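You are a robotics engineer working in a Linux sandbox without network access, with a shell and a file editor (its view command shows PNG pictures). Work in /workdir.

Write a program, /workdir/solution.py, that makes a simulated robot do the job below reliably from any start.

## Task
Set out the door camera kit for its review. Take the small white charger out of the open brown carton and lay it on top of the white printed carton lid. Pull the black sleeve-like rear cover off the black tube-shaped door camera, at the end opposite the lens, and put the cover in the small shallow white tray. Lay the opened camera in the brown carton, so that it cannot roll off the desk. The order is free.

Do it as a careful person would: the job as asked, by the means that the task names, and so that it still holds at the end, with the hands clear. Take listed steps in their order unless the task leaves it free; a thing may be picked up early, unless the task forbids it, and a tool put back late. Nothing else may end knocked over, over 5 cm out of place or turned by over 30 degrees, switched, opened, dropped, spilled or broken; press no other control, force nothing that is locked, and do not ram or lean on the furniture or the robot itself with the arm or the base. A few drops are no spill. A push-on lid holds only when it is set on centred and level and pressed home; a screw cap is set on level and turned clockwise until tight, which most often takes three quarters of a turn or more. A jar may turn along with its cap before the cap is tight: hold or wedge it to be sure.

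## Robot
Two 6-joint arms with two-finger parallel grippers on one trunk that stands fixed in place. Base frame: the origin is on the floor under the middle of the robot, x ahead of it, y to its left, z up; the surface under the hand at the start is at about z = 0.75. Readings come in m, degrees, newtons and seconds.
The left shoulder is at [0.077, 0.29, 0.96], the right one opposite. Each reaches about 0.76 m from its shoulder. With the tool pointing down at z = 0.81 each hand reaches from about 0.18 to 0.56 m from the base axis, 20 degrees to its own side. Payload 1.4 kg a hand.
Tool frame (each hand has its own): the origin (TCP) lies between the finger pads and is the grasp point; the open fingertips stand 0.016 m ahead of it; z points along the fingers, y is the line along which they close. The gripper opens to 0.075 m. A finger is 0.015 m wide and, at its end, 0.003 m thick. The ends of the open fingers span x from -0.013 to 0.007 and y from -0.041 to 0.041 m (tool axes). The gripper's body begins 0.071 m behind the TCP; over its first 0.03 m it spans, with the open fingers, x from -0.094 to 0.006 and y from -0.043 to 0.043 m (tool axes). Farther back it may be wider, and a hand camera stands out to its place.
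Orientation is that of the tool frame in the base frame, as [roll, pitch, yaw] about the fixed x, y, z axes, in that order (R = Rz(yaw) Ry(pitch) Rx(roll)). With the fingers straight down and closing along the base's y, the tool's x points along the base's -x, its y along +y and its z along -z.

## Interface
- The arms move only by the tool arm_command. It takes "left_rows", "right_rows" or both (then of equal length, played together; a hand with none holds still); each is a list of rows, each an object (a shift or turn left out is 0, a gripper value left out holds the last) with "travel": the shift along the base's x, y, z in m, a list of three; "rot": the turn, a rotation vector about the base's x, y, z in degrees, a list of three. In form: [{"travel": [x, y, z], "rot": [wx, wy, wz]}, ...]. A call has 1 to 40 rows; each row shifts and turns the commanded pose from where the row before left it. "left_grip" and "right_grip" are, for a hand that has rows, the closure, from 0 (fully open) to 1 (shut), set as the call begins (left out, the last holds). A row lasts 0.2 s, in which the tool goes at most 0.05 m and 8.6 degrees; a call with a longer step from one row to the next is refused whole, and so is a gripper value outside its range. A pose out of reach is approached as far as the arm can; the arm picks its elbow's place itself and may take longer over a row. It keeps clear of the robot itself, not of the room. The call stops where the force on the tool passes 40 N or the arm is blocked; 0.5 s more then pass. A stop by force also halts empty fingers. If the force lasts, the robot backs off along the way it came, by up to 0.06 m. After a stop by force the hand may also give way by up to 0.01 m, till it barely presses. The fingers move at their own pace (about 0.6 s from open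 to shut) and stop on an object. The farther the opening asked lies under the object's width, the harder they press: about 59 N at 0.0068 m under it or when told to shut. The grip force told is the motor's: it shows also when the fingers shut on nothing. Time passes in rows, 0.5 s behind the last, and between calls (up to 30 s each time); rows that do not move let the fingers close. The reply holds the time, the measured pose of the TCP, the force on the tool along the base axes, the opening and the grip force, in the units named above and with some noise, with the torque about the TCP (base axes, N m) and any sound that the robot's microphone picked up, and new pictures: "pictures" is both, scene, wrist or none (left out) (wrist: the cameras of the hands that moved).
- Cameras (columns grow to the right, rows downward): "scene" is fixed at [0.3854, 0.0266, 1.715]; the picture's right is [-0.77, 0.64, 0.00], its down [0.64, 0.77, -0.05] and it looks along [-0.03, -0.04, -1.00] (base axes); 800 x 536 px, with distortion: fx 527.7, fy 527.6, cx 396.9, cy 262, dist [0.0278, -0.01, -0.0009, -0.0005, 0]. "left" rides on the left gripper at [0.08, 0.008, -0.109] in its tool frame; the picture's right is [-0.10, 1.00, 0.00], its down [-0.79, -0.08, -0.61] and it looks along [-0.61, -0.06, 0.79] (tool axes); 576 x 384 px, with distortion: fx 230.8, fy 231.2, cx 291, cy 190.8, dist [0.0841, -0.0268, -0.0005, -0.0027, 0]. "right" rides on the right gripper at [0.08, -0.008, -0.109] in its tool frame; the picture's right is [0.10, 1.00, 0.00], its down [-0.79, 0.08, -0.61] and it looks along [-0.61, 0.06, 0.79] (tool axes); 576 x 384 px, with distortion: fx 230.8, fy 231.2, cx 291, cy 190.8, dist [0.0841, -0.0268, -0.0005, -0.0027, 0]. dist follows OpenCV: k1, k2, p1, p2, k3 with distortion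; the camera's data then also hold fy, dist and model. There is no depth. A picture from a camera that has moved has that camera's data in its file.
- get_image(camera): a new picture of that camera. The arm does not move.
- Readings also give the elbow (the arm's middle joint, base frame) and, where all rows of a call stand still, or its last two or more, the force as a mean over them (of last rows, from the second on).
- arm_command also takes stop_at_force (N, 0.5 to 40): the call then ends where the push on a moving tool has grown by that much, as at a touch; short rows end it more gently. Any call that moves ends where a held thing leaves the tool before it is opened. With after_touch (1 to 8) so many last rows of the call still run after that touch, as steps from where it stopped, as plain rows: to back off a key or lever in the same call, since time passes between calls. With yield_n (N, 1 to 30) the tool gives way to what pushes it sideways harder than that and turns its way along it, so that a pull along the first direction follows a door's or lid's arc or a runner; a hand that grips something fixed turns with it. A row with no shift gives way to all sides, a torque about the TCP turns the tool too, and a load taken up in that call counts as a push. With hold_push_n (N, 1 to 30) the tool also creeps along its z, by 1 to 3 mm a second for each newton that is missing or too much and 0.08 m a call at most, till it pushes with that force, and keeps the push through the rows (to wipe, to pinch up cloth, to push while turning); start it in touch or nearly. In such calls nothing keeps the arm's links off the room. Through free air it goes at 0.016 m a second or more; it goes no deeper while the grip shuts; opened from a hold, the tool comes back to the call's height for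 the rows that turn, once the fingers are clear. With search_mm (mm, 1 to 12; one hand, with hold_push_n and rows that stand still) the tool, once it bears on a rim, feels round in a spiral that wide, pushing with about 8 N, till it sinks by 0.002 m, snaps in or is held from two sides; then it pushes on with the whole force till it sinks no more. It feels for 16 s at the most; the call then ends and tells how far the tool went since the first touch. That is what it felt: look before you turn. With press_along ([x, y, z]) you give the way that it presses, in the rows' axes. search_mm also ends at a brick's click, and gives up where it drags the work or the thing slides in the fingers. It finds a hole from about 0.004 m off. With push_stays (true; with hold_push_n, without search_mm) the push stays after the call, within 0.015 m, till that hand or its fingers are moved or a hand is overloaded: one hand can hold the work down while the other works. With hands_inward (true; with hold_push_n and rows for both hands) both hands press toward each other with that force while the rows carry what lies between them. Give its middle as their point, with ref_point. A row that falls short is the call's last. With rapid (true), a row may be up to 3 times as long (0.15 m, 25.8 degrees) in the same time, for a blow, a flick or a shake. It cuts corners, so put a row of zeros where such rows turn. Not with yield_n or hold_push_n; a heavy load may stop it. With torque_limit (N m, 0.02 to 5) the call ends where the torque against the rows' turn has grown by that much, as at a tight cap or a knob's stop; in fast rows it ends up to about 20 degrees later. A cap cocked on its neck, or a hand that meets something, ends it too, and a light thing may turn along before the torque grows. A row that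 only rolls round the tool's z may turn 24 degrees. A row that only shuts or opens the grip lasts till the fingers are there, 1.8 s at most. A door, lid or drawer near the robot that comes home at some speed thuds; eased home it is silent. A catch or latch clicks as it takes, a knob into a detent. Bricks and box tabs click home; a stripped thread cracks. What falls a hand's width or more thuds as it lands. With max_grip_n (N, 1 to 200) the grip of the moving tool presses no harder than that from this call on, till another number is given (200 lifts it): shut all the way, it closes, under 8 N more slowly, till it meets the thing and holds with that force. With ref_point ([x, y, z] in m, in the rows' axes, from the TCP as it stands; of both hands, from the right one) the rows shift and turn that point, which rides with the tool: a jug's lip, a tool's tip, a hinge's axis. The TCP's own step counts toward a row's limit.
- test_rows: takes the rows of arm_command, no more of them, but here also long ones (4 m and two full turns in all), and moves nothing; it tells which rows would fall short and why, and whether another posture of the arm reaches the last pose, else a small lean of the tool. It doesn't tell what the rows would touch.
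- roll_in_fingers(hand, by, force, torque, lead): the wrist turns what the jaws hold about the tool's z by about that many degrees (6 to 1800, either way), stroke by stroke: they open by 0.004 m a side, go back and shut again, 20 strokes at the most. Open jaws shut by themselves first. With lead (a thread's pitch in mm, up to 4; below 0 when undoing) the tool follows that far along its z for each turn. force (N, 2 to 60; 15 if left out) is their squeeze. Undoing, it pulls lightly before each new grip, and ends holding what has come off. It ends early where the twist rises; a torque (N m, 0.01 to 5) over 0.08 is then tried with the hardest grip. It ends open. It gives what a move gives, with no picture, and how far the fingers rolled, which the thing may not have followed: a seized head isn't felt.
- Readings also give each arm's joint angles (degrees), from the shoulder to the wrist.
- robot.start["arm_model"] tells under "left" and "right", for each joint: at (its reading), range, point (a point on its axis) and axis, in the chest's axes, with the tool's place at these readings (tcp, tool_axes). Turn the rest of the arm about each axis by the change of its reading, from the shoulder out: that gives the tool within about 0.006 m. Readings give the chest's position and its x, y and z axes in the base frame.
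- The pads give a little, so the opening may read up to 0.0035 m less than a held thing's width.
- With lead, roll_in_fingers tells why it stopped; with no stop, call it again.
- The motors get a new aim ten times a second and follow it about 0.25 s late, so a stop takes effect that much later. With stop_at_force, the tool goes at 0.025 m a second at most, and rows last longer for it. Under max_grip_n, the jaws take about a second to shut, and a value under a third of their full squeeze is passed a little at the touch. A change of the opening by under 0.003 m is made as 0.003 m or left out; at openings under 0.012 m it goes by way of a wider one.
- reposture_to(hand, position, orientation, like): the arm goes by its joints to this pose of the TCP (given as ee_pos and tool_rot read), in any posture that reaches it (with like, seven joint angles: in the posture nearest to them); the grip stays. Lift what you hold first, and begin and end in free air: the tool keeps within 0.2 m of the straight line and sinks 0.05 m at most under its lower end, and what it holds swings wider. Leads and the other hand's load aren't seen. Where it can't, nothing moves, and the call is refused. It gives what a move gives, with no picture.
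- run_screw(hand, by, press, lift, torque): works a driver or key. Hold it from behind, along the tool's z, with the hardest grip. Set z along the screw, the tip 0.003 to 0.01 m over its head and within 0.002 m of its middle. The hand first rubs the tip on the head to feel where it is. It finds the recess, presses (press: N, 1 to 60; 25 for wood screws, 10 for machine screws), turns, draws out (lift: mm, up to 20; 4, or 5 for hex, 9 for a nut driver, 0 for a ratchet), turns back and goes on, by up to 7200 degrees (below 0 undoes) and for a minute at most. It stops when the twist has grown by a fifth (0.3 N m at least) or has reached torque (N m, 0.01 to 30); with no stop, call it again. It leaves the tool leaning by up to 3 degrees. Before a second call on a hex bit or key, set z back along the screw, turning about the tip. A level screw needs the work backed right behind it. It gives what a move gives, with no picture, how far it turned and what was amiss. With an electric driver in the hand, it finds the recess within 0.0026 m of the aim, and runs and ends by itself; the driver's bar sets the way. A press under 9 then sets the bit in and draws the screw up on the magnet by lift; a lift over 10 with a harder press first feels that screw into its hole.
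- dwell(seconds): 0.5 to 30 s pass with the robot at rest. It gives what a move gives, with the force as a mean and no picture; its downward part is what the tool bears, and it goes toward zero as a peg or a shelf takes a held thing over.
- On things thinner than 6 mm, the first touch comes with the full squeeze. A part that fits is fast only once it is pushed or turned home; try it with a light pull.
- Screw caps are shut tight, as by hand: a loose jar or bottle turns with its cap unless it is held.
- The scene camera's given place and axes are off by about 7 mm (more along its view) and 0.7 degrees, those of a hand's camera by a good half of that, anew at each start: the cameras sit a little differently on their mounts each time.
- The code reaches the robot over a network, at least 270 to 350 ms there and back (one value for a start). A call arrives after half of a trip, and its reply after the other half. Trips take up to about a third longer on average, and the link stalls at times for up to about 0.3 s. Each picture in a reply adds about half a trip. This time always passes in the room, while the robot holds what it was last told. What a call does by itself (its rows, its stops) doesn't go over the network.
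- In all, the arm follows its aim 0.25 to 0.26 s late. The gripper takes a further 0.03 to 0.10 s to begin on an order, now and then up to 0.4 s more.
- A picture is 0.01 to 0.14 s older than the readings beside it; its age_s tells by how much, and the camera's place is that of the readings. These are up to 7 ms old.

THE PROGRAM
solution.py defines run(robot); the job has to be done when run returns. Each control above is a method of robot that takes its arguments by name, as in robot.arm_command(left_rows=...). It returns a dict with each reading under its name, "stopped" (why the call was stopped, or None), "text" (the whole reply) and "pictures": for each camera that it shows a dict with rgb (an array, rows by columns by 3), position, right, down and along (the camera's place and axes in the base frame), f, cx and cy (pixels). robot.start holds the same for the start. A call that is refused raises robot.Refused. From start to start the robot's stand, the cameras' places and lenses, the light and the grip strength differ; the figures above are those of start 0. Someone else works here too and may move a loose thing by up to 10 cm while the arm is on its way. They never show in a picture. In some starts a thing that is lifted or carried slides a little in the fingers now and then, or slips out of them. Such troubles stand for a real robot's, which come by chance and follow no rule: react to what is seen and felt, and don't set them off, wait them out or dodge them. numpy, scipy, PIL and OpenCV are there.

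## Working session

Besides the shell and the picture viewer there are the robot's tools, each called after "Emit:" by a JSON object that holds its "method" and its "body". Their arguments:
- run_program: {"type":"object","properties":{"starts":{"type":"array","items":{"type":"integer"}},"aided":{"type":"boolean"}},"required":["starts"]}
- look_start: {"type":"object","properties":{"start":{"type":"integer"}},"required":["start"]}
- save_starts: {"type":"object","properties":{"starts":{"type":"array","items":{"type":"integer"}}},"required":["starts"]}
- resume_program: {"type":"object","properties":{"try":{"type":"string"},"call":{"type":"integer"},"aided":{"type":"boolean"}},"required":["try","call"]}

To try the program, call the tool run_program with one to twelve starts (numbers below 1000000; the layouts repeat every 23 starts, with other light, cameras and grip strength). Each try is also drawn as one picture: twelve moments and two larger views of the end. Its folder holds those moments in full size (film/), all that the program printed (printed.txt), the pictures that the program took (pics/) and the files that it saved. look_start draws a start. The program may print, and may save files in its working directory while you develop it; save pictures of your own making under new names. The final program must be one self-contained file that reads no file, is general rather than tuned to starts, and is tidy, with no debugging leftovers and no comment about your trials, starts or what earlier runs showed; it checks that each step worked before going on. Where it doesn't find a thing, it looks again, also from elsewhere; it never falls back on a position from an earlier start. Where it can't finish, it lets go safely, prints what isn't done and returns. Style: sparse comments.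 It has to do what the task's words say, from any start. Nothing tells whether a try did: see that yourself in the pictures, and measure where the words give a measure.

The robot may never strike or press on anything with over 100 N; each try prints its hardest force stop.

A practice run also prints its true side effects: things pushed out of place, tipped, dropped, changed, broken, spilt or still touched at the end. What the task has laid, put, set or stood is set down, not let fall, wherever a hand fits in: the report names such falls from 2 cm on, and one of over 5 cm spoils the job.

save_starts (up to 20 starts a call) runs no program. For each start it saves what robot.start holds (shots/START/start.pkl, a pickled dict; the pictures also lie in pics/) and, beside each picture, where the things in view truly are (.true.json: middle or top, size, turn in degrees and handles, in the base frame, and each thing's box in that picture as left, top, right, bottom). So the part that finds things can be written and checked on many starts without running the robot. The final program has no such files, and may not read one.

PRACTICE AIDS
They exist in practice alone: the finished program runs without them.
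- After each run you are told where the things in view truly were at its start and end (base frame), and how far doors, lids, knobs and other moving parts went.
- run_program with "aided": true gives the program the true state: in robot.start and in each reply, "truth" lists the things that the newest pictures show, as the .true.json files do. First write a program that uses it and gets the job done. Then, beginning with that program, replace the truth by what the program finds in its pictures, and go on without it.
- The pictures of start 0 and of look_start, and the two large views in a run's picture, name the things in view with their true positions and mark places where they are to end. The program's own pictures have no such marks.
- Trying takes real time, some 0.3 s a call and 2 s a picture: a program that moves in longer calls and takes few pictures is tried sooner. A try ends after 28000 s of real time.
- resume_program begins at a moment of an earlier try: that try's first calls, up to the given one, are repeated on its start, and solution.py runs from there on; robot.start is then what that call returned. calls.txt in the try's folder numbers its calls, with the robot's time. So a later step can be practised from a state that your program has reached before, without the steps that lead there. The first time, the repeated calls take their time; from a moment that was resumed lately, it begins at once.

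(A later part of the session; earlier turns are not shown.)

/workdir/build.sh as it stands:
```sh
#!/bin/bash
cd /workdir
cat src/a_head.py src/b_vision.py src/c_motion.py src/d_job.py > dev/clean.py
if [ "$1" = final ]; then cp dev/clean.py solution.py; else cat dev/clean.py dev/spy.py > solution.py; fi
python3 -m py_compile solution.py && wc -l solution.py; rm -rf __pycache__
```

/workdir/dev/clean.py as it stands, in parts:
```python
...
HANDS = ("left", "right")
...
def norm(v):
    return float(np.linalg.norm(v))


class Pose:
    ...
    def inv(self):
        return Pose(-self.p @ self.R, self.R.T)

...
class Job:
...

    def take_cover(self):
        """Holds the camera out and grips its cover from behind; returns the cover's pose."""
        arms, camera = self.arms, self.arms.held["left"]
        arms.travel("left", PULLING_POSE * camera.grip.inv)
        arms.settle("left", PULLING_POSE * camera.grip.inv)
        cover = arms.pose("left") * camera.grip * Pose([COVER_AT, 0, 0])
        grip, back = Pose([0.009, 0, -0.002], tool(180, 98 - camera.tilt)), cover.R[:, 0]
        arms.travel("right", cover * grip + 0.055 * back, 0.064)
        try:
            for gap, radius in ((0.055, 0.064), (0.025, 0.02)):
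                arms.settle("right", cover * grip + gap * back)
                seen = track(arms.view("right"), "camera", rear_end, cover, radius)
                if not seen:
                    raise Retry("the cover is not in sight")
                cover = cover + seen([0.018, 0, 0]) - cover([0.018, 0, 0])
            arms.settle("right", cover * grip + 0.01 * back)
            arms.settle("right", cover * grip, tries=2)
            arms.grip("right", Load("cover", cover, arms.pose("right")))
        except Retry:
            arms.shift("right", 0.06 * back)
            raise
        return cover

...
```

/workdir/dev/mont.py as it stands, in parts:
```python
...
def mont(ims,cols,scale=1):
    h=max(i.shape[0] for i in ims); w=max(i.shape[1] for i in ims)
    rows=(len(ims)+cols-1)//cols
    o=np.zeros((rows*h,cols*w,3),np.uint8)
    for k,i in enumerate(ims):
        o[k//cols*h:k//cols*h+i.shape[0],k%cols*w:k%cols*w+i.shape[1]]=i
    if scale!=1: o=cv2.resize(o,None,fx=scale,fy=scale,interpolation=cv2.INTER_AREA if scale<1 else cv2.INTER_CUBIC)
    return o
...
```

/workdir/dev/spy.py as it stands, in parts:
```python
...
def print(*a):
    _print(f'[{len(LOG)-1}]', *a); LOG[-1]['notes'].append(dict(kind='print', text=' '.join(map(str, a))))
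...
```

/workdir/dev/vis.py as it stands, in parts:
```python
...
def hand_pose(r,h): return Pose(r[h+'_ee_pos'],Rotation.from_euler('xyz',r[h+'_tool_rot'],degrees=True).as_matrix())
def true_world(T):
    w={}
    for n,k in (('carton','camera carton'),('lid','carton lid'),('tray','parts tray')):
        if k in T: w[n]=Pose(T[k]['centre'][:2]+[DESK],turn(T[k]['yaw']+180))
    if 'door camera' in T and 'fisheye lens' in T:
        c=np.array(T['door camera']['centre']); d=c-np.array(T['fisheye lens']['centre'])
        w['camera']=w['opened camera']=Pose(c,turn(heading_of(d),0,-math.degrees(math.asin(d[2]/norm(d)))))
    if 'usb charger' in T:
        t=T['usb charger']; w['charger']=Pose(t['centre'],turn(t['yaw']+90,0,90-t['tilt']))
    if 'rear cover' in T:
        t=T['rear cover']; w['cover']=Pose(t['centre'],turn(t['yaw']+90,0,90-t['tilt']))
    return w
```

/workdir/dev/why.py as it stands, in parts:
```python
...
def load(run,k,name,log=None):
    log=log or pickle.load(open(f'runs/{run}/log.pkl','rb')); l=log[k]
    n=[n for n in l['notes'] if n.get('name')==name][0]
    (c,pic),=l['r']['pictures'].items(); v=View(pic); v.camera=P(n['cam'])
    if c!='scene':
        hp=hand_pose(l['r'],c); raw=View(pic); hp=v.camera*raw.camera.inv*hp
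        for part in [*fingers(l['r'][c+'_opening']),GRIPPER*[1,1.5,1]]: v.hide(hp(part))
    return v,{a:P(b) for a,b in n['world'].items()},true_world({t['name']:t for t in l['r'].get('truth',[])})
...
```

View /workdir/runs/026_start6073/film.png

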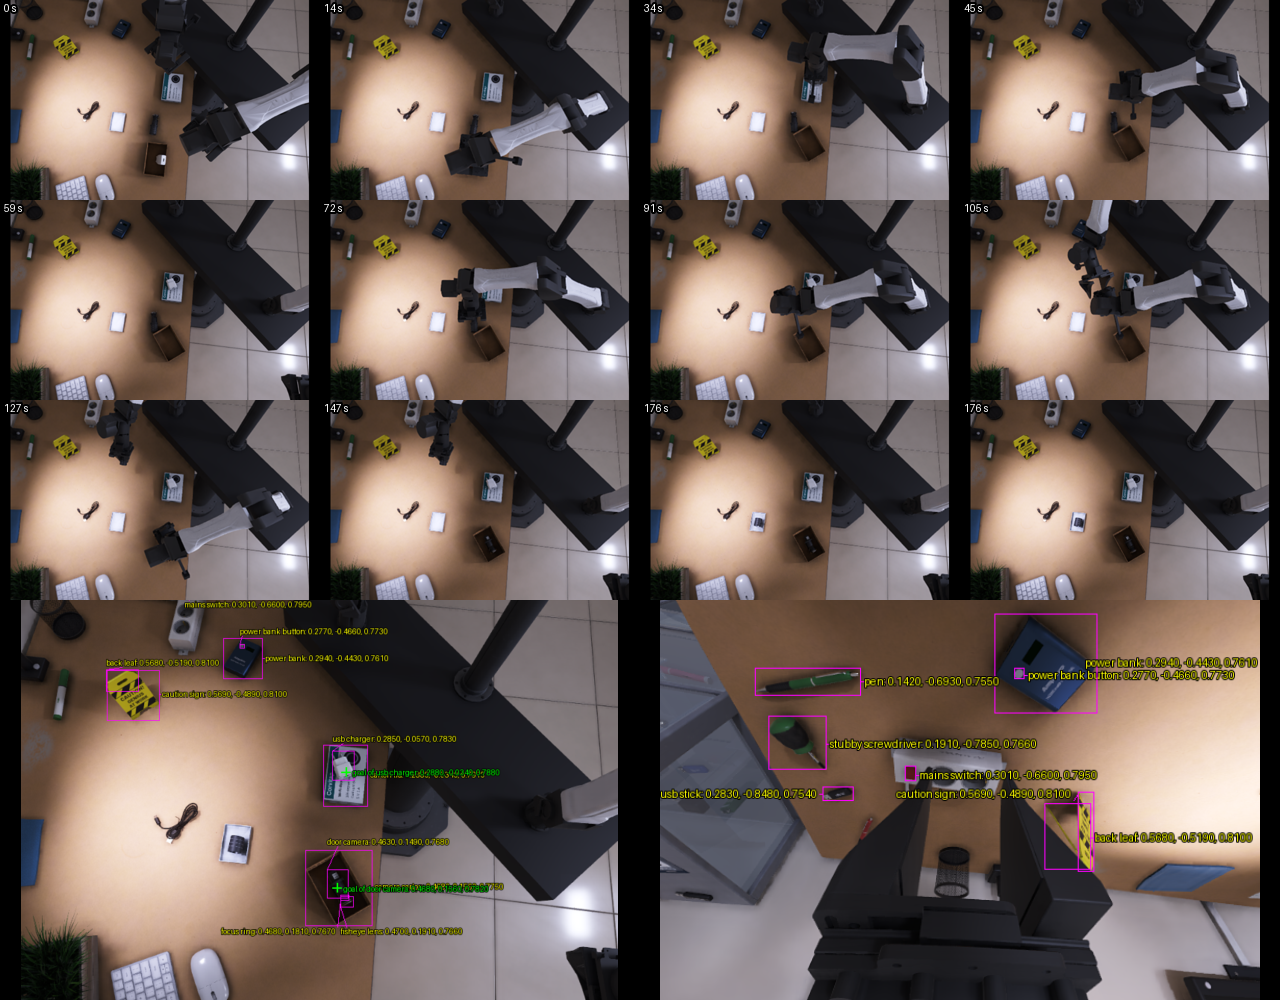

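```bash
cd /workdir && ls runs/026_start6073 runs/026_start6073/pics | tr '\n' ' '; echo; head -30 runs/026_start6073/calls.txt | cut -c1-200; cat dev/mont.py
```

```text
runs/026_start6073: calls.txt film film.png pics printed.txt solution.py  runs/026_start6073/pics: 000_left.json 000_left.png 000_right.json 000_right.png 000_scene.json 000_scene.png 002_scene.json 002_scene.png 005_left.json 005_left.png 009_left.json 009_left.png 011_left.json 011_left.png 018_left.json 018_left.png 022_left.json 022_left.png 031_left.json 031_left.png 034_scene.json 034_scene.png 037_left.json 037_left.png 041_left.json 041_left.png 043_left.json 043_left.png 057_right.json 057_right.png 059_right.json 059_right.png 069_left.json 069_left.png 072_left.json 072_left.png 082_left.json 082_left.png 086_right.json 086_right.png 090_right.json 090_right.png 099_right.json 099_right.png 102_scene.json 102_scene.png 
1 4.5 s arm_command
2 4.8 s get_image
3 14.1 s arm_command
4 15.1 s arm_command
5 18.9 s arm_command
6 19.9 s arm_command
7 20.9 s arm_command
8 23.0 s arm_command
9 23.9 s arm_command
10 25.6 s arm_command
11 26.8 s arm_command
12 28.6 s arm_command
13 33.8 s arm_command
14 34.8 s arm_command
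15 38.1 s arm_command
16 39.1 s arm_command
17 40.1 s arm_command
18 41.5 s arm_command
19 43.2 s arm_command
20 44.6 s arm_command
21 46.2 s arm_command
22 47.8 s arm_command
23 51.8 s arm_command
24 52.8 s arm_command
25 59.2 s arm_command
26 59.5 s get_image
27 66.5 s arm_command
28 67.5 s arm_command
29 71.9 s arm_command
30 72.8 s arm_command
import cv2,numpy as np,sys
def mont(ims,cols,scale=1):
    h=max(i.shape[0] for i in ims); w=max(i.shape[1] for i in ims)
    rows=(len(ims)+cols-1)//cols
    o=np.zeros((rows*h,cols*w,3),np.uint8)
    for k,i in enumerate(ims):
        o[k//cols*h:k//cols*h+i.shape[0],k%cols*w:k%cols*w+i.shape[1]]=i
    if scale!=1: o=cv2.resize(o,None,fx=scale,fy=scale,interpolation=cv2.INTER_AREA if scale<1 else cv2.INTER_CUBIC)
    return o
if __name__=='__main__':
    ims=[]
    for s in range(1,13):
        i=cv2.imread(f'shots/{s}/pics/000_scene.png'); cv2.putText(i,str(s),(10,40),0,1.3,(0,255,0),2); ims.append(i)
    cv2.imwrite('v/a.png',mont(ims,3,0.75))
    ims=[]
    for s in range(13,25):
        i=cv2.imread(f'shots/{s}/pics/000_scene.png'); cv2.putText(i,str(s),(10,40),0,1.3,(0,255,0),2); ims.append(i)
    cv2.imwrite('v/b.png',mont(ims,3,0.75))
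```

```bash
cd /workdir && cat > dev/pics.py <<'E'
from mont import mont
import cv2,sys,glob
ims=[]
for a in sys.argv[1:]:
    r,rng=a.split(':'); lo,hi=map(int,rng.split('-'))
    for f in sorted(glob.glob(f'runs/{r[:3]}_start{r[4:]}/pics/*.png')):
        k=int(f.split('/')[-1][:3])
        if lo<=k<=hi:
            i=cv2.resize(cv2.imread(f),(576,384)); cv2.putText(i,r+' '+f.split('/')[-1][:-4],(5,375),0,.7,(0,255,255),2); ims.append(i)
cv2.imwrite('v/a.png',mont(ims,3 if len(ims)<10 else 4,1 if len(ims)<10 else .8))
E
python3 dev/pics.py 026_6073:2-34
```

```text
(no output)
```

View /workdir/v/a.png

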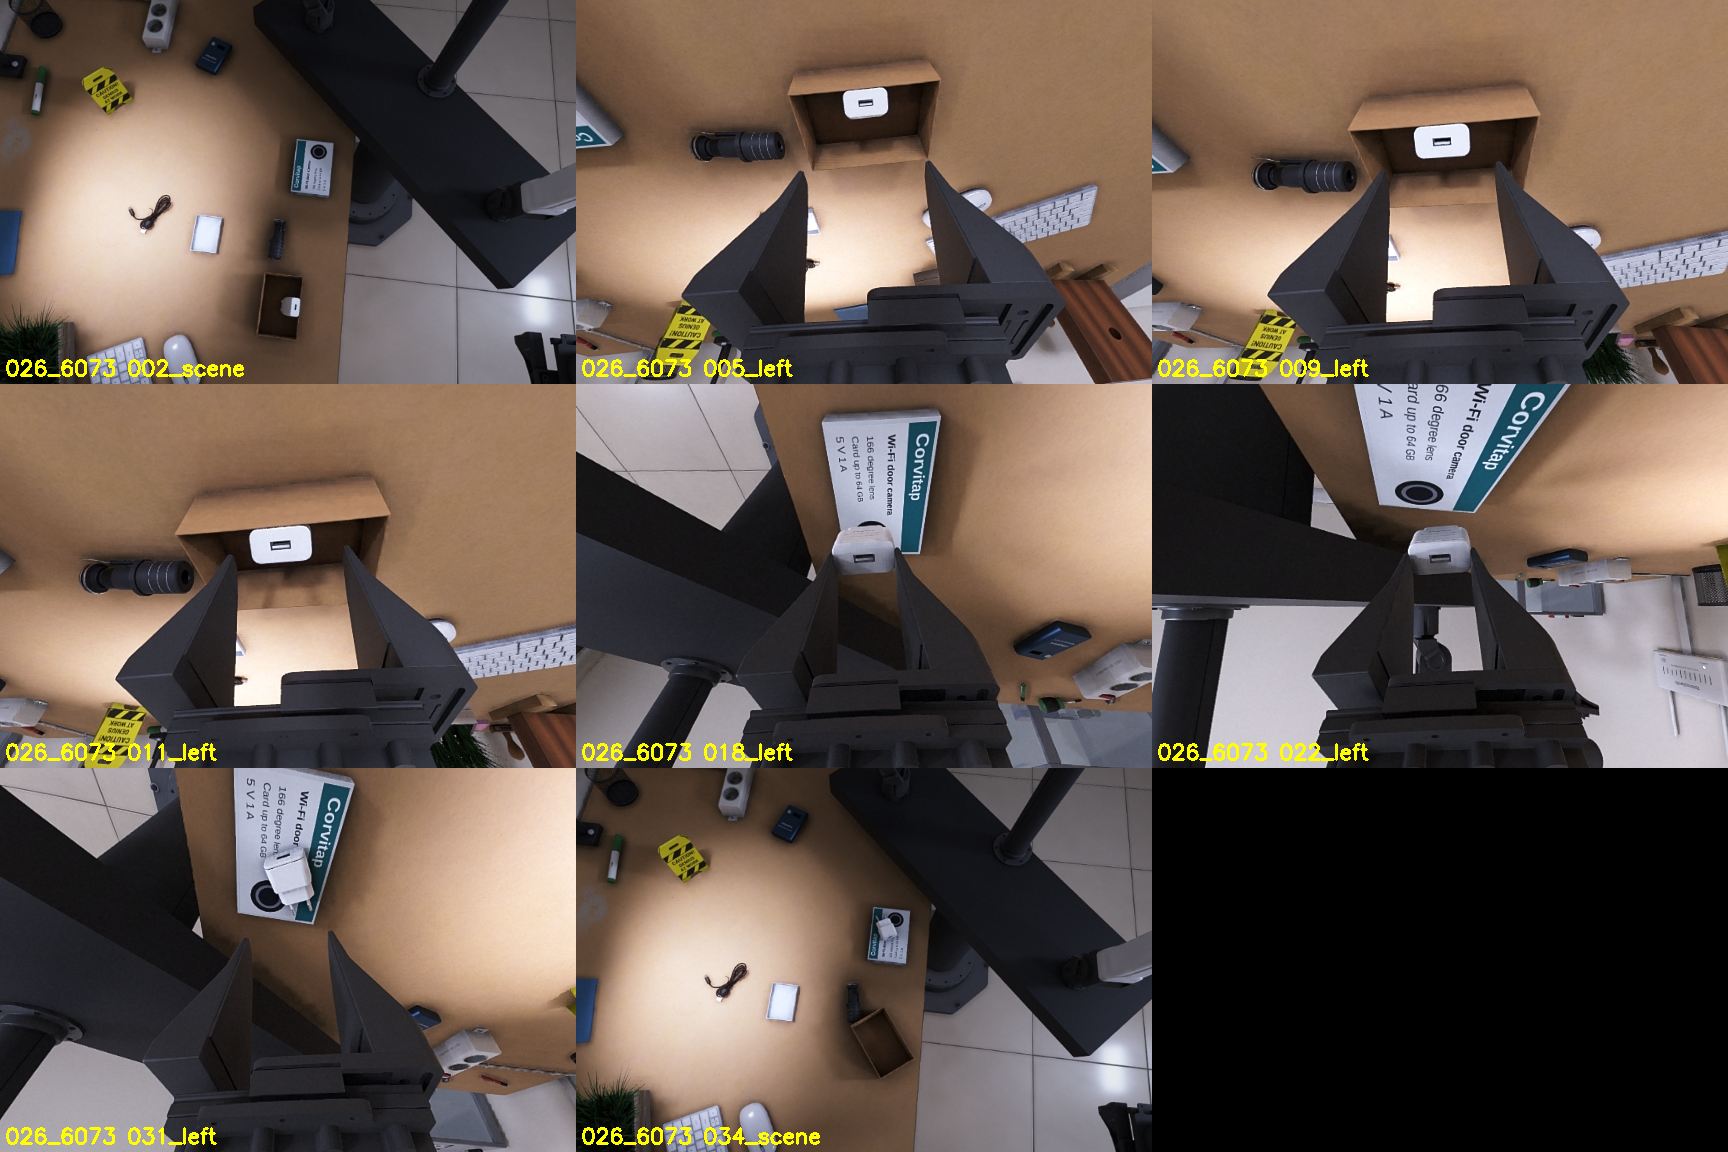

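```bash
cd /workdir && python3 dev/pics.py 026_2069:2-75 && ./build.sh
```

```text
1273 solution.py
```

View /workdir/v/a.png

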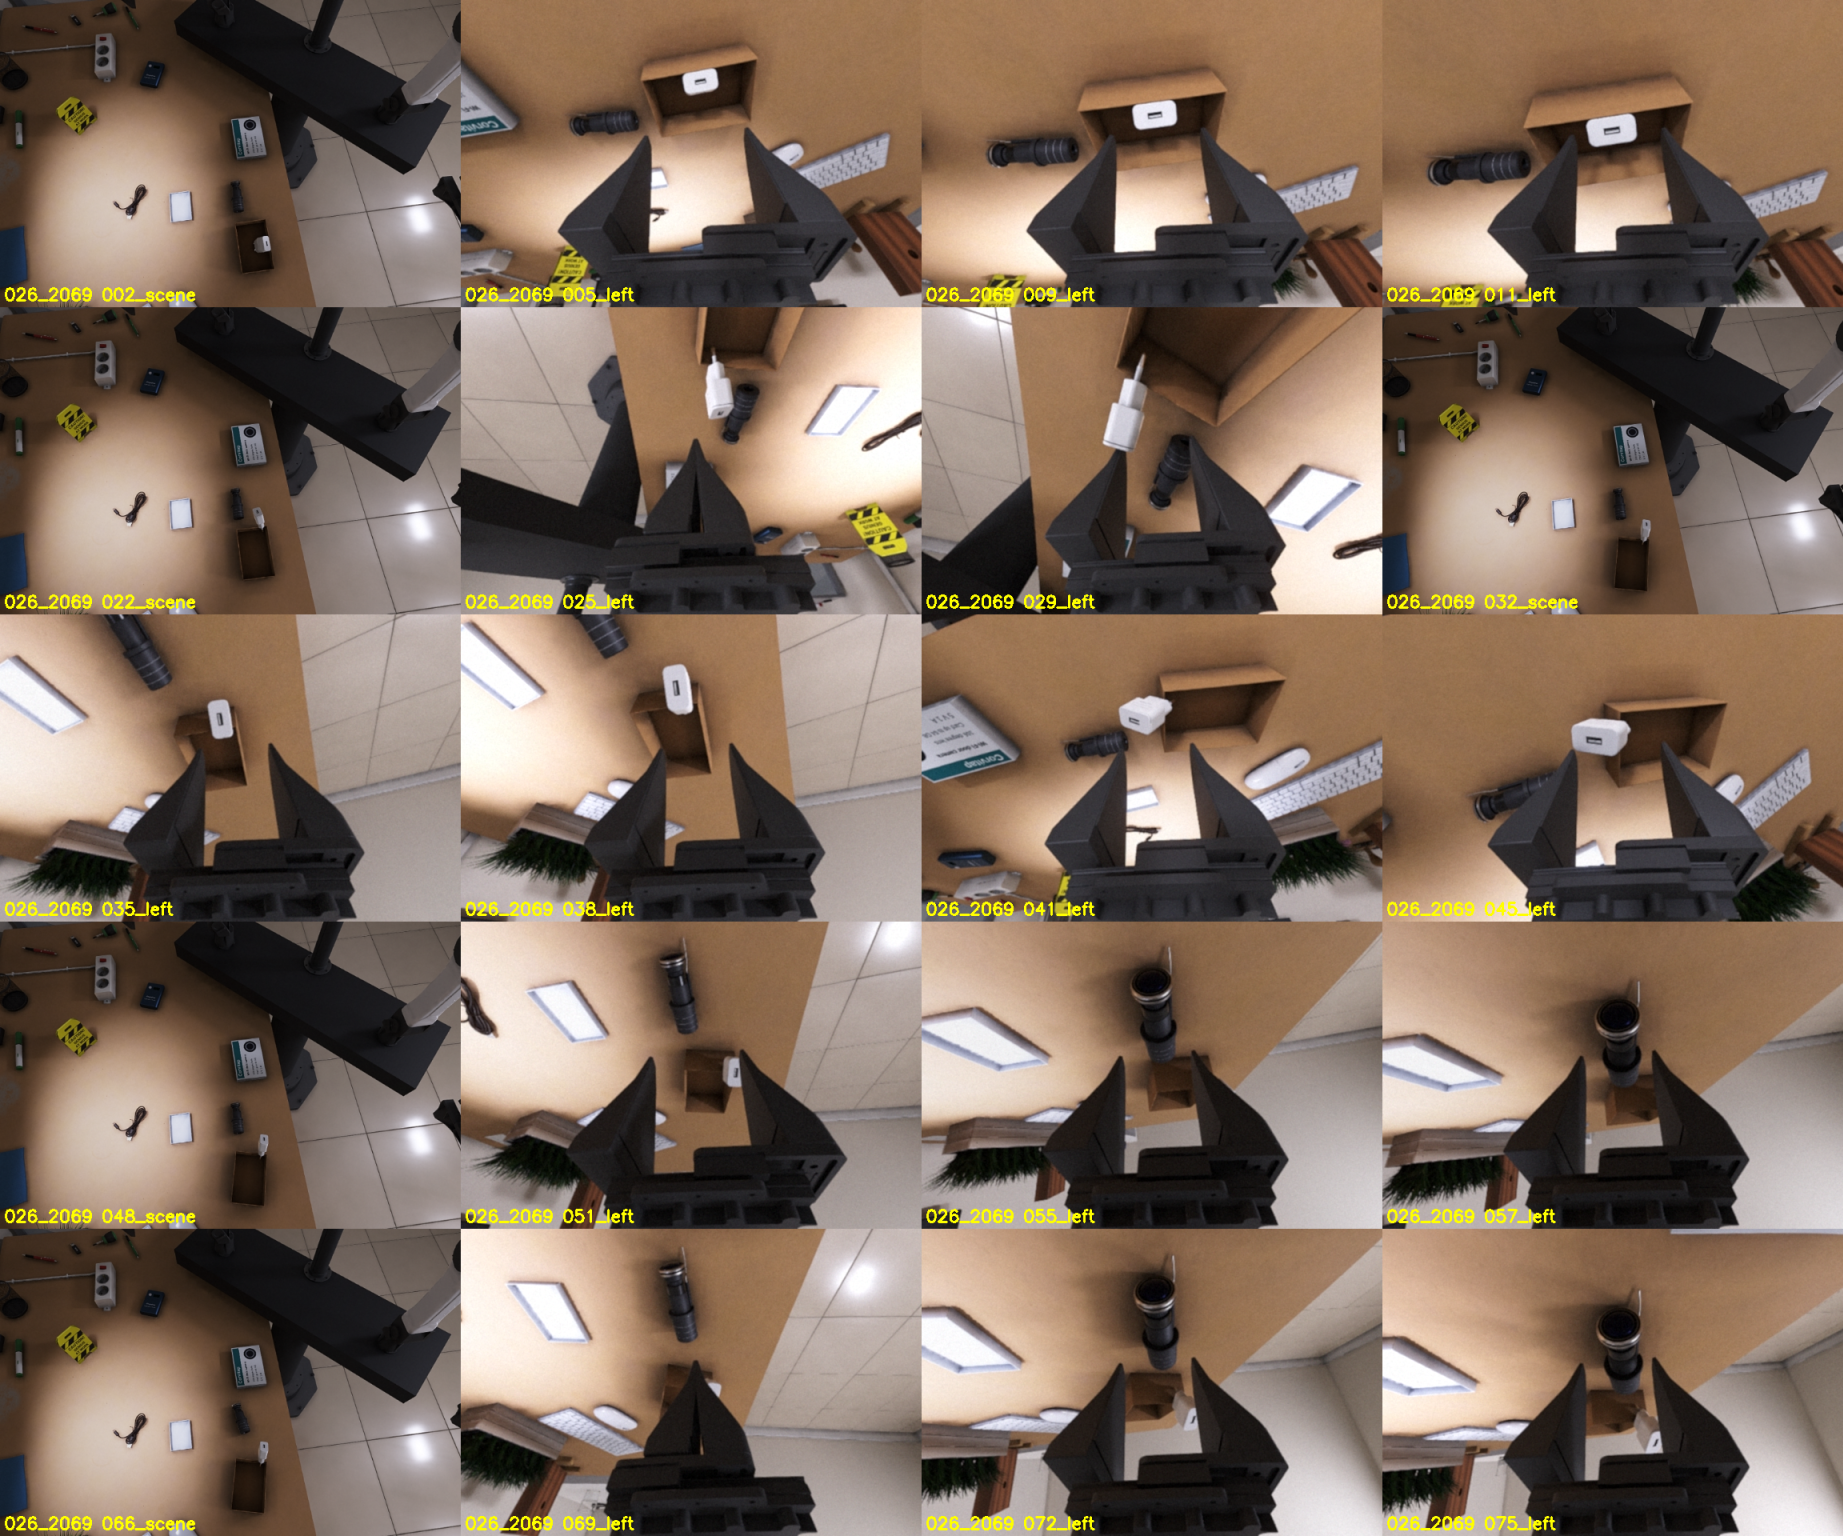

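Emit:
{"method": "run_program", "body": {"starts": [6073,2069,12079], "aided": true}}

```text
start 6073: the program ran to its end; ended at 177 s after 79 calls; force stops 0; side effects: none; picture: runs/027_start6073/film.png
truly, at the start (base frame, m): usb charger middle [0.539, 0.182, 0.779], turned -135.0 degrees; carton lid middle [0.29, -0.035, 0.761], turned -135.0 degrees; door camera middle [0.467, 0.052, 0.767], turned 131.0 degrees; camera carton middle [0.551, 0.171, 0.775], turned -135.0 degrees; fisheye lens middle [0.437, 0.023, 0.765], turned -19.0 degrees; rear cover middle [0.485, 0.069, 0.769], turned 131.0 degrees; focus ring middle [0.444, 0.03, 0.765], turned to 60.0 degrees (shut 0.0, open 120.0); camera antenna middle [0.441, 0.045, 0.757], turned to 0.9 degrees (shut 0.0, open 90.0); parts tray middle [0.587, -0.064, 0.755], turned -135.0 degrees; power bank middle [0.294, -0.443, 0.761], turned -65.0 degrees; power bank button middle [0.277, -0.466, 0.773], slid to -0.0 (shut 0.0, open 0.002)
truly, at the end (base frame, m): usb charger middle [0.285, -0.052, 0.783], turned 156.0 degrees; carton lid middle [0.29, -0.036, 0.761], turned -135.0 degrees; door camera middle [0.554, 0.178, 0.769], turned 136.0 degrees; camera carton middle [0.548, 0.172, 0.775], turned -136.0 degrees; power bank button middle [0.277, -0.466, 0.773], slid to -0.0 (shut 0.0, open 0.002); power bank middle [0.294, -0.443, 0.761], turned -65.0 degrees; mains switch middle [0.301, -0.66, 0.795], turned to -11.0 degrees (shut -11.0, open 11.0); pen middle [0.142, -0.693, 0.755], turned -115.0 degrees; stubby screwdriver middle [0.191, -0.785, 0.766], turned -25.0 degrees; back leaf middle [0.568, -0.519, 0.81], turned to 28.0 degrees (shut 0.0, open 28.0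); caution sign middle [0.569, -0.489, 0.81], turned 179.0 degrees; usb stick middle [0.283, -0.848, 0.754], turned -105.0 degrees
truly, parts that move: focus ring turns from 0 (shut) to 120 (open) degrees: 60 at the start, 60 to 60.1 on the way, 60 at the end; camera antenna turns from 0 (shut) to 90 (open) degrees: 0.9 at the start, 0.8 to 1 on the way, 0.9 at the end; power bank button slides from 0 (shut) to 2 (open) mm: -0 at the start, -0 to -0 on the way, -0 at the end; mains switch turns from -11 (shut) to 11 (open) degrees: -11 at the start, -11 to -11 on the way, -11 at the end; back leaf turns from 0 (shut) to 28 (open) degrees: 28 at the start, 28 to 28 on the way, 28 at the end; left mouse button turns from 0 (shut) to 2 (open) degrees: -0 at the start, -0 to -0 on the way, -0 at the end; scroll wheel turns from 0 (shut) to 360 (open) degrees: -0 at the start, -0 to -0 on the way, -0 at the end; right mouse button turns from 0 (shut) to 2 (open) degrees: -0 at the start, -0 to -0 on the way, -0 at the end
calls 80 cpu 15

start 2069: the program ran to its end; ended at 180 s after 79 calls; force stops 0; side effects: none; picture: runs/027_start2069/film.png
truly, at the start (base frame, m): usb charger middle [0.575, 0.217, 0.779], turned -135.0 degrees; carton lid middle [0.325, 0.0, 0.761], turned -135.0 degrees; door camera middle [0.503, 0.088, 0.767], turned 131.0 degrees; camera carton middle [0.586, 0.206, 0.775], turned -135.0 degrees; fisheye lens middle [0.472, 0.059, 0.765], turned -19.0 degrees; camera antenna middle [0.477, 0.08, 0.757], turned to 0.9 degrees (shut 0.0, open 90.0); rear cover middle [0.52, 0.105, 0.769], turned 131.0 degrees; parts tray middle [0.622, -0.028, 0.755], turned -135.0 degrees; power bank middle [0.329, -0.408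, 0.761], turned -65.0 degrees
truly, at the end (base frame, m): usb charger middle [0.316, -0.012, 0.783], turned 150.0 degrees; carton lid middle [0.325, 0.0, 0.761], turned -135.0 degrees; door camera middle [0.597, 0.21, 0.769], turned 135.0 degrees; camera carton middle [0.586, 0.207, 0.775], turned -134.0 degrees; power bank button middle [0.312, -0.431, 0.773], slid to -0.0 (shut 0.0, open 0.002); mains switch middle [0.337, -0.625, 0.795], turned to -11.0 degrees (shut -11.0, open 11.0); power bank middle [0.329, -0.408, 0.761], turned -65.0 degrees; pen middle [0.177, -0.658, 0.755], turned -115.0 degrees; stubby screwdriver middle [0.226, -0.749, 0.766], turned -25.0 degrees; usb stick middle [0.318, -0.813, 0.754], turned -105.0 degrees; back leaf middle [0.604, -0.484, 0.81], turned to 28.0 degrees (shut 0.0, open 28.0); caution sign middle [0.604, -0.454, 0.81], turned 179.0 degrees
truly, parts that move: camera antenna turns from 0 (shut) to 90 (open) degrees: 0.9 at the start, 0.8 to 1.9 on the way, 0.9 at the end; power bank button slides from 0 (shut) to 2 (open) mm: -0 at the start, -0 to -0 on the way, -0 at the end; mains switch turns from -11 (shut) to 11 (open) degrees: -11 at the start, -11 to -11 on the way, -11 at the end; back leaf turns from 0 (shut) to 28 (open) degrees: 28 at the start, 28 to 28 on the way, 28 at the end; left arrow key slides from 0 (shut) to 2 (open) mm: -0 at the start, -0 to -0 on the way, -0 at the end; right arrow key slides from 0 (shut) to 2 (open) mm: -0 at the start, -0 to -0 on the way, -0 at the end; focus ring turns from 0 (shut) to 120 (open) degrees: 60 at the start, 59.9 to 60 on the way, 59.9 at the end; left mouse button turns from 0 (shut) to 2 (open) degrees: -0 at the start, -0 to -0 on the way, -0 at the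 end
calls 80 cpu 15

start 12079: the program ran to its end; ended at 178 s after 79 calls; force stops 0; side effects: none; picture: runs/027_start12079/film.png
truly, at the start (base frame, m): usb charger middle [0.539, 0.182, 0.779], turned -135.0 degrees; carton lid middle [0.29, -0.035, 0.761], turned -135.0 degrees; door camera middle [0.467, 0.052, 0.767], turned 131.0 degrees; camera carton middle [0.551, 0.171, 0.775], turned -135.0 degrees; fisheye lens middle [0.437, 0.023, 0.765], turned -19.0 degrees; focus ring middle [0.444, 0.03, 0.765], turned to 60.0 degrees (shut 0.0, open 120.0); camera antenna middle [0.441, 0.045, 0.757], turned to 0.9 degrees (shut 0.0, open 90.0); rear cover middle [0.485, 0.069, 0.769], turned 131.0 degrees; parts tray middle [0.587, -0.064, 0.755], turned -135.0 degrees; power bank middle [0.294, -0.443, 0.761], turned -65.0 degrees; usb cable middle [0.651, -0.18, 0.755]; power bank button middle [0.277, -0.467, 0.773], slid to -0.0 (shut 0.0, open 0.002); twist tie middle [0.659, -0.181, 0.756]; big usb plug middle [0.686, -0.167, 0.754], turned -64.0 degrees
truly, at the end (base frame, m): usb charger middle [0.285, -0.044, 0.783], turned 136.0 degrees; carton lid middle [0.291, -0.037, 0.761], turned -135.0 degrees; door camera middle [0.56, 0.175, 0.769], turned 132.0 degrees; camera carton middle [0.55, 0.171, 0.775], turned -135.0 degrees; power bank button middle [0.277, -0.467, 0.773], slid to -0.0 (shut 0.0, open 0.002); power bank middle [0.294, -0.443, 0.761], turned -65.0 degrees; mains switch middle [0.301, -0.66, 0.795], turned to -11.0 degrees (shut -11.0, open 11.0); pen middle [0.141, -0.693, 0.755], turned -115.0 degrees; stubby screwdriver middle [0.191, -0.785, 0.766], turned -25.0 degrees; back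 leaf middle [0.568, -0.519, 0.81], turned to 28.0 degrees (shut 0.0, open 28.0); caution sign middle [0.569, -0.489, 0.81], turned 179.0 degrees; usb stick middle [0.283, -0.849, 0.754], turned -105.0 degrees
truly, parts that move: focus ring turns from 0 (shut) to 120 (open) degrees: 60 at the start, 58.2 to 60 on the way, 58.2 at the end; camera antenna turns from 0 (shut) to 90 (open) degrees: 0.9 at the start, 0.2 to 0.9 on the way, 0.9 at the end; power bank button slides from 0 (shut) to 2 (open) mm: -0 at the start, -0 to -0 on the way, -0 at the end; mains switch turns from -11 (shut) to 11 (open) degrees: -11 at the start, -11 to -11 on the way, -11 at the end; back leaf turns from 0 (shut) to 28 (open) degrees: 28 at the start, 28 to 28 on the way, 28 at the end; left mouse button turns from 0 (shut) to 2 (open) degrees: -0 at the start, -0 to -0 on the way, -0 at the end; scroll wheel turns from 0 (shut) to 360 (open) degrees: -0 at the start, -0 to -0 on the way, -0 at the end; right mouse button turns from 0 (shut) to 2 (open) degrees: -0 at the start, -0 to -0 on the way, -0 at the end
calls 80 cpu 15
```

```bash
cd /workdir && cat dev/f.py; python3 - <<'E'
import pickle
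log=pickle.load(open('runs/027_start6073/log.pkl','rb'))
for k in range(8,24):
    l=log[k]; r=l['r']; t=[t for t in r.get('truth',[]) if t['name']=='usb charger']
    print(k,l['tag'][-40:],r['left_ee_pos'],r['left_tool_rot'],r['left_opening'],[(x['centre'],x['yaw'],x['tilt'],x['foot_top_z']) for x in t], [round(x,3) for x in l['aim']['left'][0]])
E
```

```text
from vis import *
import pickle,sys
log=pickle.load(open(f'runs/{sys.argv[1].replace("_","_start")}/log.pkl','rb')); h=sys.argv[2]
for rng in sys.argv[3:]:
  a,b=map(int,rng.split('-'))
  for k in range(a,b+1):
    l=log[k]; r=l['r']
    if h+'_ee_pos' not in r: continue
    p=hand_pose(r,h); aim=l.get('aim',{}).get(h,(p.p,p.R))
    print(k,'/'.join(l['tag'].split('/')[-2:])[-24:],round(r['clock']),np.round(p.p,3),'aim',np.round((aim[0]-p.p)*1000).astype(int),'F',np.round(r[h+'_wrist_force']).astype(int),'op',round(r[h+'_opening']*1000),'q',np.round(r[h+'_joint angles']).astype(int),'STOP' if r.get('stopped') else '')
8 pick:charger/settle [0.5372, 0.1882, 0.8303] [179.5, 11.1, 132.2] 0.068 [([0.539, 0.182, 0.779], -135.0, 31, [0.746, 0.812])] [np.float64(0.536), np.float64(0.189), np.float64(0.823)]
9 pick:charger/follow/view [0.5371, 0.1882, 0.8301] [179.5, 11.1, 132.2] 0.068 [([0.539, 0.182, 0.779], -135.0, 31, [0.746, 0.812])] [np.float64(0.536), np.float64(0.189), np.float64(0.823)]
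10 pick:charger/sink/settle [0.5338, 0.1881, 0.8024] [-180.0, 10.3, 131.6] 0.068 [([0.539, 0.182, 0.779], -135.0, 31, [0.746, 0.812])] [np.float64(0.532), np.float64(0.189), np.float64(0.797)]
11 pick:charger/sink/settle [0.5321, 0.1889, 0.7938] [-179.6, 9.6, 131.5] 0.068 [([0.539, 0.182, 0.779], -135.0, 31, [0.746, 0.812])] [np.float64(0.531), np.float64(0.19), np.float64(0.789)]
12 pick:charger/grip [0.5318, 0.189, 0.7913] [-179.8, 9.7, 131.3] 0.0376 [([0.541, 0.183, 0.779], -138.0, 32, [0.746, 0.812])] [np.float64(0.531), np.float64(0.19), np.float64(0.789)]
13 arger/line_up/confirm/inspect:lid/travel [0.2959, -0.0266, 0.8974] [-179.2, 9.8, 45.5] 0.0374 [([0.29, -0.023, 0.863], 137.0, 28, [0.829, 0.898])] [np.float64(0.295), np.float64(-0.03), np.float64(0.906)]
14 charger/line_up/confirm/inspect:lid/view [0.296, -0.0266, 0.8975] [-179.2, 9.8, 45.5] 0.0374 [([0.29, -0.023, 0.864], 137.0, 28, [0.829, 0.898])] [np.float64(0.295), np.float64(-0.03), np.float64(0.906)]
15 put_down:charger/line_up/travel [0.2946, -0.0357, 0.8485] [-179.8, 47.4, 58.0] 0.0374 [([0.282, -0.049, 0.83], 149.0, 66, [0.806, 0.854])] [np.float64(0.294), np.float64(-0.036), np.float64(0.851)]
16 put_down:charger/line_up/settle [0.2928, -0.0351, 0.8473] [-179.4, 47.7, 59.1] 0.0374 [([0.281, -0.048, 0.828], 150.0, 66, [0.804, 0.852])] [np.float64(0.293), np.float64(-0.036), np.float64(0.854)]
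17 put_down:charger/line_up/view [0.2928, -0.0351, 0.8472] [-179.4, 47.7, 59.1] 0.0374 [([0.281, -0.048, 0.828], 150.0, 66, [0.804, 0.852])] [np.float64(0.293), np.float64(-0.036), np.float64(0.854)]
18 put_down:charger/lay/settle [0.3, -0.0379, 0.8555] [178.8, 48.2, 57.3] 0.0374 [([0.288, -0.052, 0.837], 149.0, 67, [0.814, 0.861])] [np.float64(0.299), np.float64(-0.039), np.float64(0.856)]
19 put_down:charger/lay/settle [0.2999, -0.0388, 0.8239] [179.3, 48.1, 57.7] 0.0374 [([0.288, -0.052, 0.806], 149.0, 67, [0.783, 0.829])] [np.float64(0.299), np.float64(-0.039), np.float64(0.82)]
20 put_down:charger/lay/settle [0.3007, -0.0404, 0.8042] [180.0, 48.1, 58.4] 0.0374 [([0.29, -0.053, 0.786], 150.0, 67, [0.763, 0.81])] [np.float64(0.299), np.float64(-0.037), np.float64(0.801)]
21 put_down:charger/lay/settle [0.3001, -0.0409, 0.8018] [179.6, 49.7, 58.1] 0.0374 [([0.289, -0.054, 0.785], 150.0, 68, [0.763, 0.808])] [np.float64(0.297), np.float64(-0.035), np.float64(0.789)]
22 put_down:charger/lay/release [0.2985, -0.0386, 0.7971] [-179.8, 49.5, 58.6] 0.0495 [([0.289, -0.053, 0.783], 151.0, 90, [0.772, 0.793])] [np.float64(0.297), np.float64(-0.035), np.float64(0.789)]
23 put_down:charger/inspect:charger/travel [0.295, -0.0459, 0.9083] [179.6, 10.2, 57.9] 0.0495 [([0.285, -0.052, 0.783], 156.0, 90, [0.772, 0.793])] [np.float64(0.294), np.float64(-0.047), np.float64(0.906)]
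```

```bash
cd /workdir && cat > dev/slide.py <<'E'
from vis import *
import pickle,sys,glob
NM={'charger':'usb charger','camera':'door camera','opened camera':'door camera','cover':'rear cover'}
for run in sorted(sum([glob.glob('runs/'+g) for g in sys.argv[2:]],[]),key=lambda r:(r[5:8],int(r.split('start')[1]))):
    try: log=pickle.load(open(run+'/log.pkl','rb'))
    except Exception: continue
    name=sys.argv[1]; s=''; ref=None
    for k,l in enumerate(log):
        r=l['r']; T={t['name']:t for t in r.get('truth',[])}
        if 'left_ee_pos' not in r: continue
        start=l['tag'].endswith('/grip') and (l['tag'].startswith('pick:'+name) or name=='cover' and 'take_cover' in l['tag'])
        if start: hand=[h for h in HANDS if h+'_grip' in l['kw']][0]
        if (start or ref is not None) and NM[name] in T:
            p=hand_pose(r,hand).inv(np.array(T[NM[name]]['centre']))*1000
            if 'release' in l['tag'] and hand+'_grip' in l['kw']: ref=None; continue
            if start: ref=p; last=p; s+=f' | {k}:{np.round(p).astype(int)}'
            elif norm(p-last)>5: s+=f' {k}({l["tag"].split("/")[-1][:4]}):{np.round(p-ref).astype(int)}'; last=p
            if r[hand+'_opening']<.012: ref=None; s+=' LOST'
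    print(run[5:].replace('start',''),s)
E
python3 dev/slide.py charger '019_*' '02[0-7]_*'
```

```text
019_32  | 12:[-7  1 17] 13(trav):[ 8 -1  2]
019_33  | 14:[-8  2 19] 15(trav):[-3 -6  2] 17(trav):[-4 -4 -5] 20(trav):[-1 -5  1] 24(trav):[-5 -4 -5]
019_34  | 12:[-45 -42  32] LOST | 13:[-46 -42  32] 14(stan):[  37 -393  168] 16(trav):[ 56  48 100] 18(trav):[54 42 45] 21(sett):[46 42  7] 23(sett):[42 42 -4] 24(sett):[ 39  41 -11] | 26:[-9 -1 16] 27(trav):[ 6 -1  0]
019_35  | 19:[-8  2 16] 20(trav):[12 -4  1] 22(trav):[10 -5 -4] 25(trav):[15 -3  0] 29(trav):[ 8 -5 -4]
020_36 
020_37 
021_38  | 12:[-15  -1  11] 13(trav):[4 3 0]
021_39  | 12:[-10   2  16] 13(trav):[-1 -5  3] 21(sett):[ 0 -4 -3]
022_39  | 14:[-9  2 13] 15(trav):[-1 -6  2]
022_40  | 13:[-9  1 14] 14(trav):[-1  2  7]
022_41  | 13:[-17   2  20] 14(trav):[ 2 -5  2] 16(trav):[-1 -3 -5]
022_42  | 22:[-6  1 17] 23(trav):[ 5 -1  4] 29(sett):[ 7 -1 -1]
022_43  | 12:[-14  -2  13]
022_44  | 14:[-6  1 13] 15(trav):[ 7  0 -1]
023_42  | 12:[-6  1 18] 18(sett):[ 4 -2 -2]
023_45  | 12:[-9  0 19] 13(trav):[ 3 10  3] 15(trav):[ 7  0 -2]
023_46  | 14:[-9  0 16] 15(trav):[ 3 -3  8]
023_47  | 16:[-6  5 17] 17(trav):[  7 -12   3] 19(trav):[  4 -10  -4]
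023_48  | 12:[-10   3  17]
023_49  | 12:[-3  3 18] 13(trav):[14 -5  2] 15(trav):[12 -7 -3]
023_50  | 14:[-10   1  16] 15(trav):[ 3 -6  0] 17(trav):[ 2 -4 -4]
023_51  | 14:[-14  -1  11] 15(trav):[ 7 -2  1] 21(sett):[ 7  1 -4]
023_52  | 14:[-12   1  11] 24(sett):[ 2 -4 -2]
023_53  | 32:[-16   0  19] 33(trav):[ 8 -2 -1]
024_47  | 16:[-7  5 15] 17(trav):[  8 -11   7] 19(trav):[  5 -10   1]
024_53  | 12:[-6  1 20] 13(trav):[ 9  0 -1] 15(trav):[ 2  4 -8]
024_54  | 12:[-10  -2  14] 13(trav):[ 2 -4  2]
024_55  | 12:[-6  1 18] 13(trav):[8 0 1]
024_56  | 14:[-12   0  12] 15(trav):[-3 -4  6] 22(sett):[-3 -2  0]
024_57  | 14:[-10   0  13] 15(trav):[ 6 -1  2]
024_58  | 13:[-6  1 18] 14(trav):[15 -5  5]
024_59  | 12:[-8  2 18]
025_60  | 12:[-17  -2  15] 16(sett):[2 2 4]
025_61  | 12:[-12   0  18] 21(sett):[ 5  2 -1]
025_62  | 13:[-10   2  16] 14(trav):[ 0 -6  8] 22(sett):[ 1 -5  3]
025_63  | 12:[-15   0  14]
025_64  | 13:[-11   3  15] 14(trav):[ 1 -6  2] 16(trav):[-2 -3 -5]
025_65  | 12:[-6  1 16] 13(trav):[ 5 -2  2] 20(sett):[ 6 -1 -3]
025_66  | 12:[-13  -1  15] 13(trav):[ 4 -3  4]
025_67  | 12:[-4  2 20] 13(trav):[ 7 -1  0] 15(trav):[ 4  0 -4]
027_2069  | 12:[-8  0 19] 13(trav):[9 1 4]
027_6073  | 12:[-8  3 14] 13(trav):[13 -9 20] 15(trav):[10 -7 12]
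027_12079  | 14:[-10   3   9] 15(trav):[-1 -7  4] 24(sett):[-3 -7  0]
```

```bash
cd /workdir && python3 dev/pics.py 026_2069:76-200; python3 dev/slide.py camera '02[2-7]_*' | cut -c1-260
```

```text
022_39  | 39:[-20   4  12] 40(trav):[ 7 -9 -5] 52(trav):[ 2 -3 -3]
022_40  | 38:[-13  -1   7] 39(trav):[-5  0  3]
022_41  | 39:[-22   6  20] 40(trav):[ 6 -8 -9] 51(trav):[ 2 -5 -6]
022_42  | 46:[-19   1  16] 47(trav):[55 56 60] LOST | 59:[-22   2  14] 60(trav):[26 49 45] LOST | 72:[-23  -1  14] 73(trav):[13 -2  0] 85(trav):[ 5  3 -1]
022_43  | 38:[-16  -3  10] 39(trav):[-6  0  0] 50(trav):[-1  2  1]
022_44  | 40:[-23   5  19] 41(trav):[19 -5 -2] 53(trav):[ 9 -1 -4]
023_42  | 37:[-21   2  15] 38(trav):[12 -4 -1] 49(trav):[3 0 4]
023_45  | 37:[-23   5  17] 38(trav):[16 -6  0] 49(trav):[10 -2  2]
023_46  | 38:[-20   0  13] 39(trav):[ 6 -5 -4] 51(trav):[1 0 1]
023_47  | 42:[-22   6  19] 43(trav):[ 41 -79  54] LOST | 57:[-18   9  26] 58(trav):[ 19 -12 -12] 70(trav):[  5  -6 -11] 72(trav):[ 3 -4 -6]
023_48  | 38:[-22   2  13] 39(trav):[ 8 -3  1] 53(trav):[ 3 -1 -1]
023_49  | 38:[-26   3  18] 39(trav):[26 -5  1] 50(trav):[9 3 0] 55(sett):[8 7 2] 56(sett):[ 5  5 -2]
023_50  | 39:[-21   3  18] 40(trav):[10 -7 -6] 52(trav):[ 3 -2 -4]
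023_51  | 39:[-22   5  17] 40(trav):[13 -8 -2] 51(trav):[ 6 -4 -3]
023_52  | 39:[-19   2  14] 40(trav):[ 5 -5 -5] 54(trav):[ 1  0 -3]
023_53  | 58:[-20   9  21] 59(trav):[18 -9 -4] 71(trav):[10 -1 -3] 73(trav):[23 22 13] 74(trav):[  1  -6 -12] 75(sett):[11  2 -2] 77(sett):[27 28 13] 78(sett):[33 36 20] 79(trav):[  6   2 -10] 80(trav):[ -3 -15 -25] 81(view):[ 8 -1 -7] 82(trav):[ 8  4 -4] 85(s
024_47  | 42:[-22   5  18] 43(trav):[22 -9 -9] 55(trav):[ 7 -3 -7]
024_53  | 38:[-19  10  18] 39(trav):[19 -9 -5] 50(trav):[12 -1 -4]
024_54  | 38:[-19   1  10] 39(trav):[ 4 -7 -3] 52(trav):[ 2  0 -1]
024_55  | 37:[-21   2  13] 38(trav):[14 -5  4] 50(trav):[ 6 -1  1]
024_56  | 38:[-20   3  10] 39(trav):[ 5  0 -3] | 60:[-11   0   9] 61(trav):[-1 -6 -3] 73(trav):[-5  0 -2] 78(sett):[-5  2  3]
024_57  | 38:[-21   3  12] 39(trav):[11 -6  1] 51(trav):[ 4 -2  0]
024_58  | 39:[-27   6  19] 40(trav):[24 -8  1] 52(trav):[12 -1  0]
024_59  | 37:[-20   2  15] 38(trav):[ 4 -4 -2] 53(trav):[ 0  0 -1]
025_60  | 37:[-16   0   7] 38(trav):[-6 -2  1] 50(trav):[ 0 -1  0]
025_61  | 37:[-18   0  11] 40(trav):[ 3 -1  4]
025_62  | 38:[-18   3  12] 39(trav):[ 31 -66  56] LOST | 51:[-15   5  17] 52(trav):[  5 -10  -7] 64(trav):[ 2 -4 -5]
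025_63  | 37:[-18  -1   9] 38(trav):[-4 -1  4] 50(trav):[1 1 1]
025_64  | 39:[-20   5  15] 40(trav):[ 5 -7 -7] 53(trav):[ 1 -2 -4]
025_65  | 39:[-21   4  15] 40(trav):[13 -6 -1] 52(trav):[ 5 -2 -2]
025_66  | 36:[-16  -3   8] 38(sett):[-6  1  1] 50(view):[-1  1  0]
025_67  | 36:[-23   5  19] 37(trav):[19 -6 -2] 49(trav):[10 -2  0]
027_2069  | 38:[-19   3  15] 39(trav):[15 -5  2] 52(trav):[10 -1  6]
027_6073  | 38:[-28   7  20] 39(trav):[23 -9 -7] 51(trav):[ 9 -3 -4]
027_12079  | 39:[-23   3  13] 40(trav):[11 -7 -5] 52(trav):[ 4 -1 -3]
```

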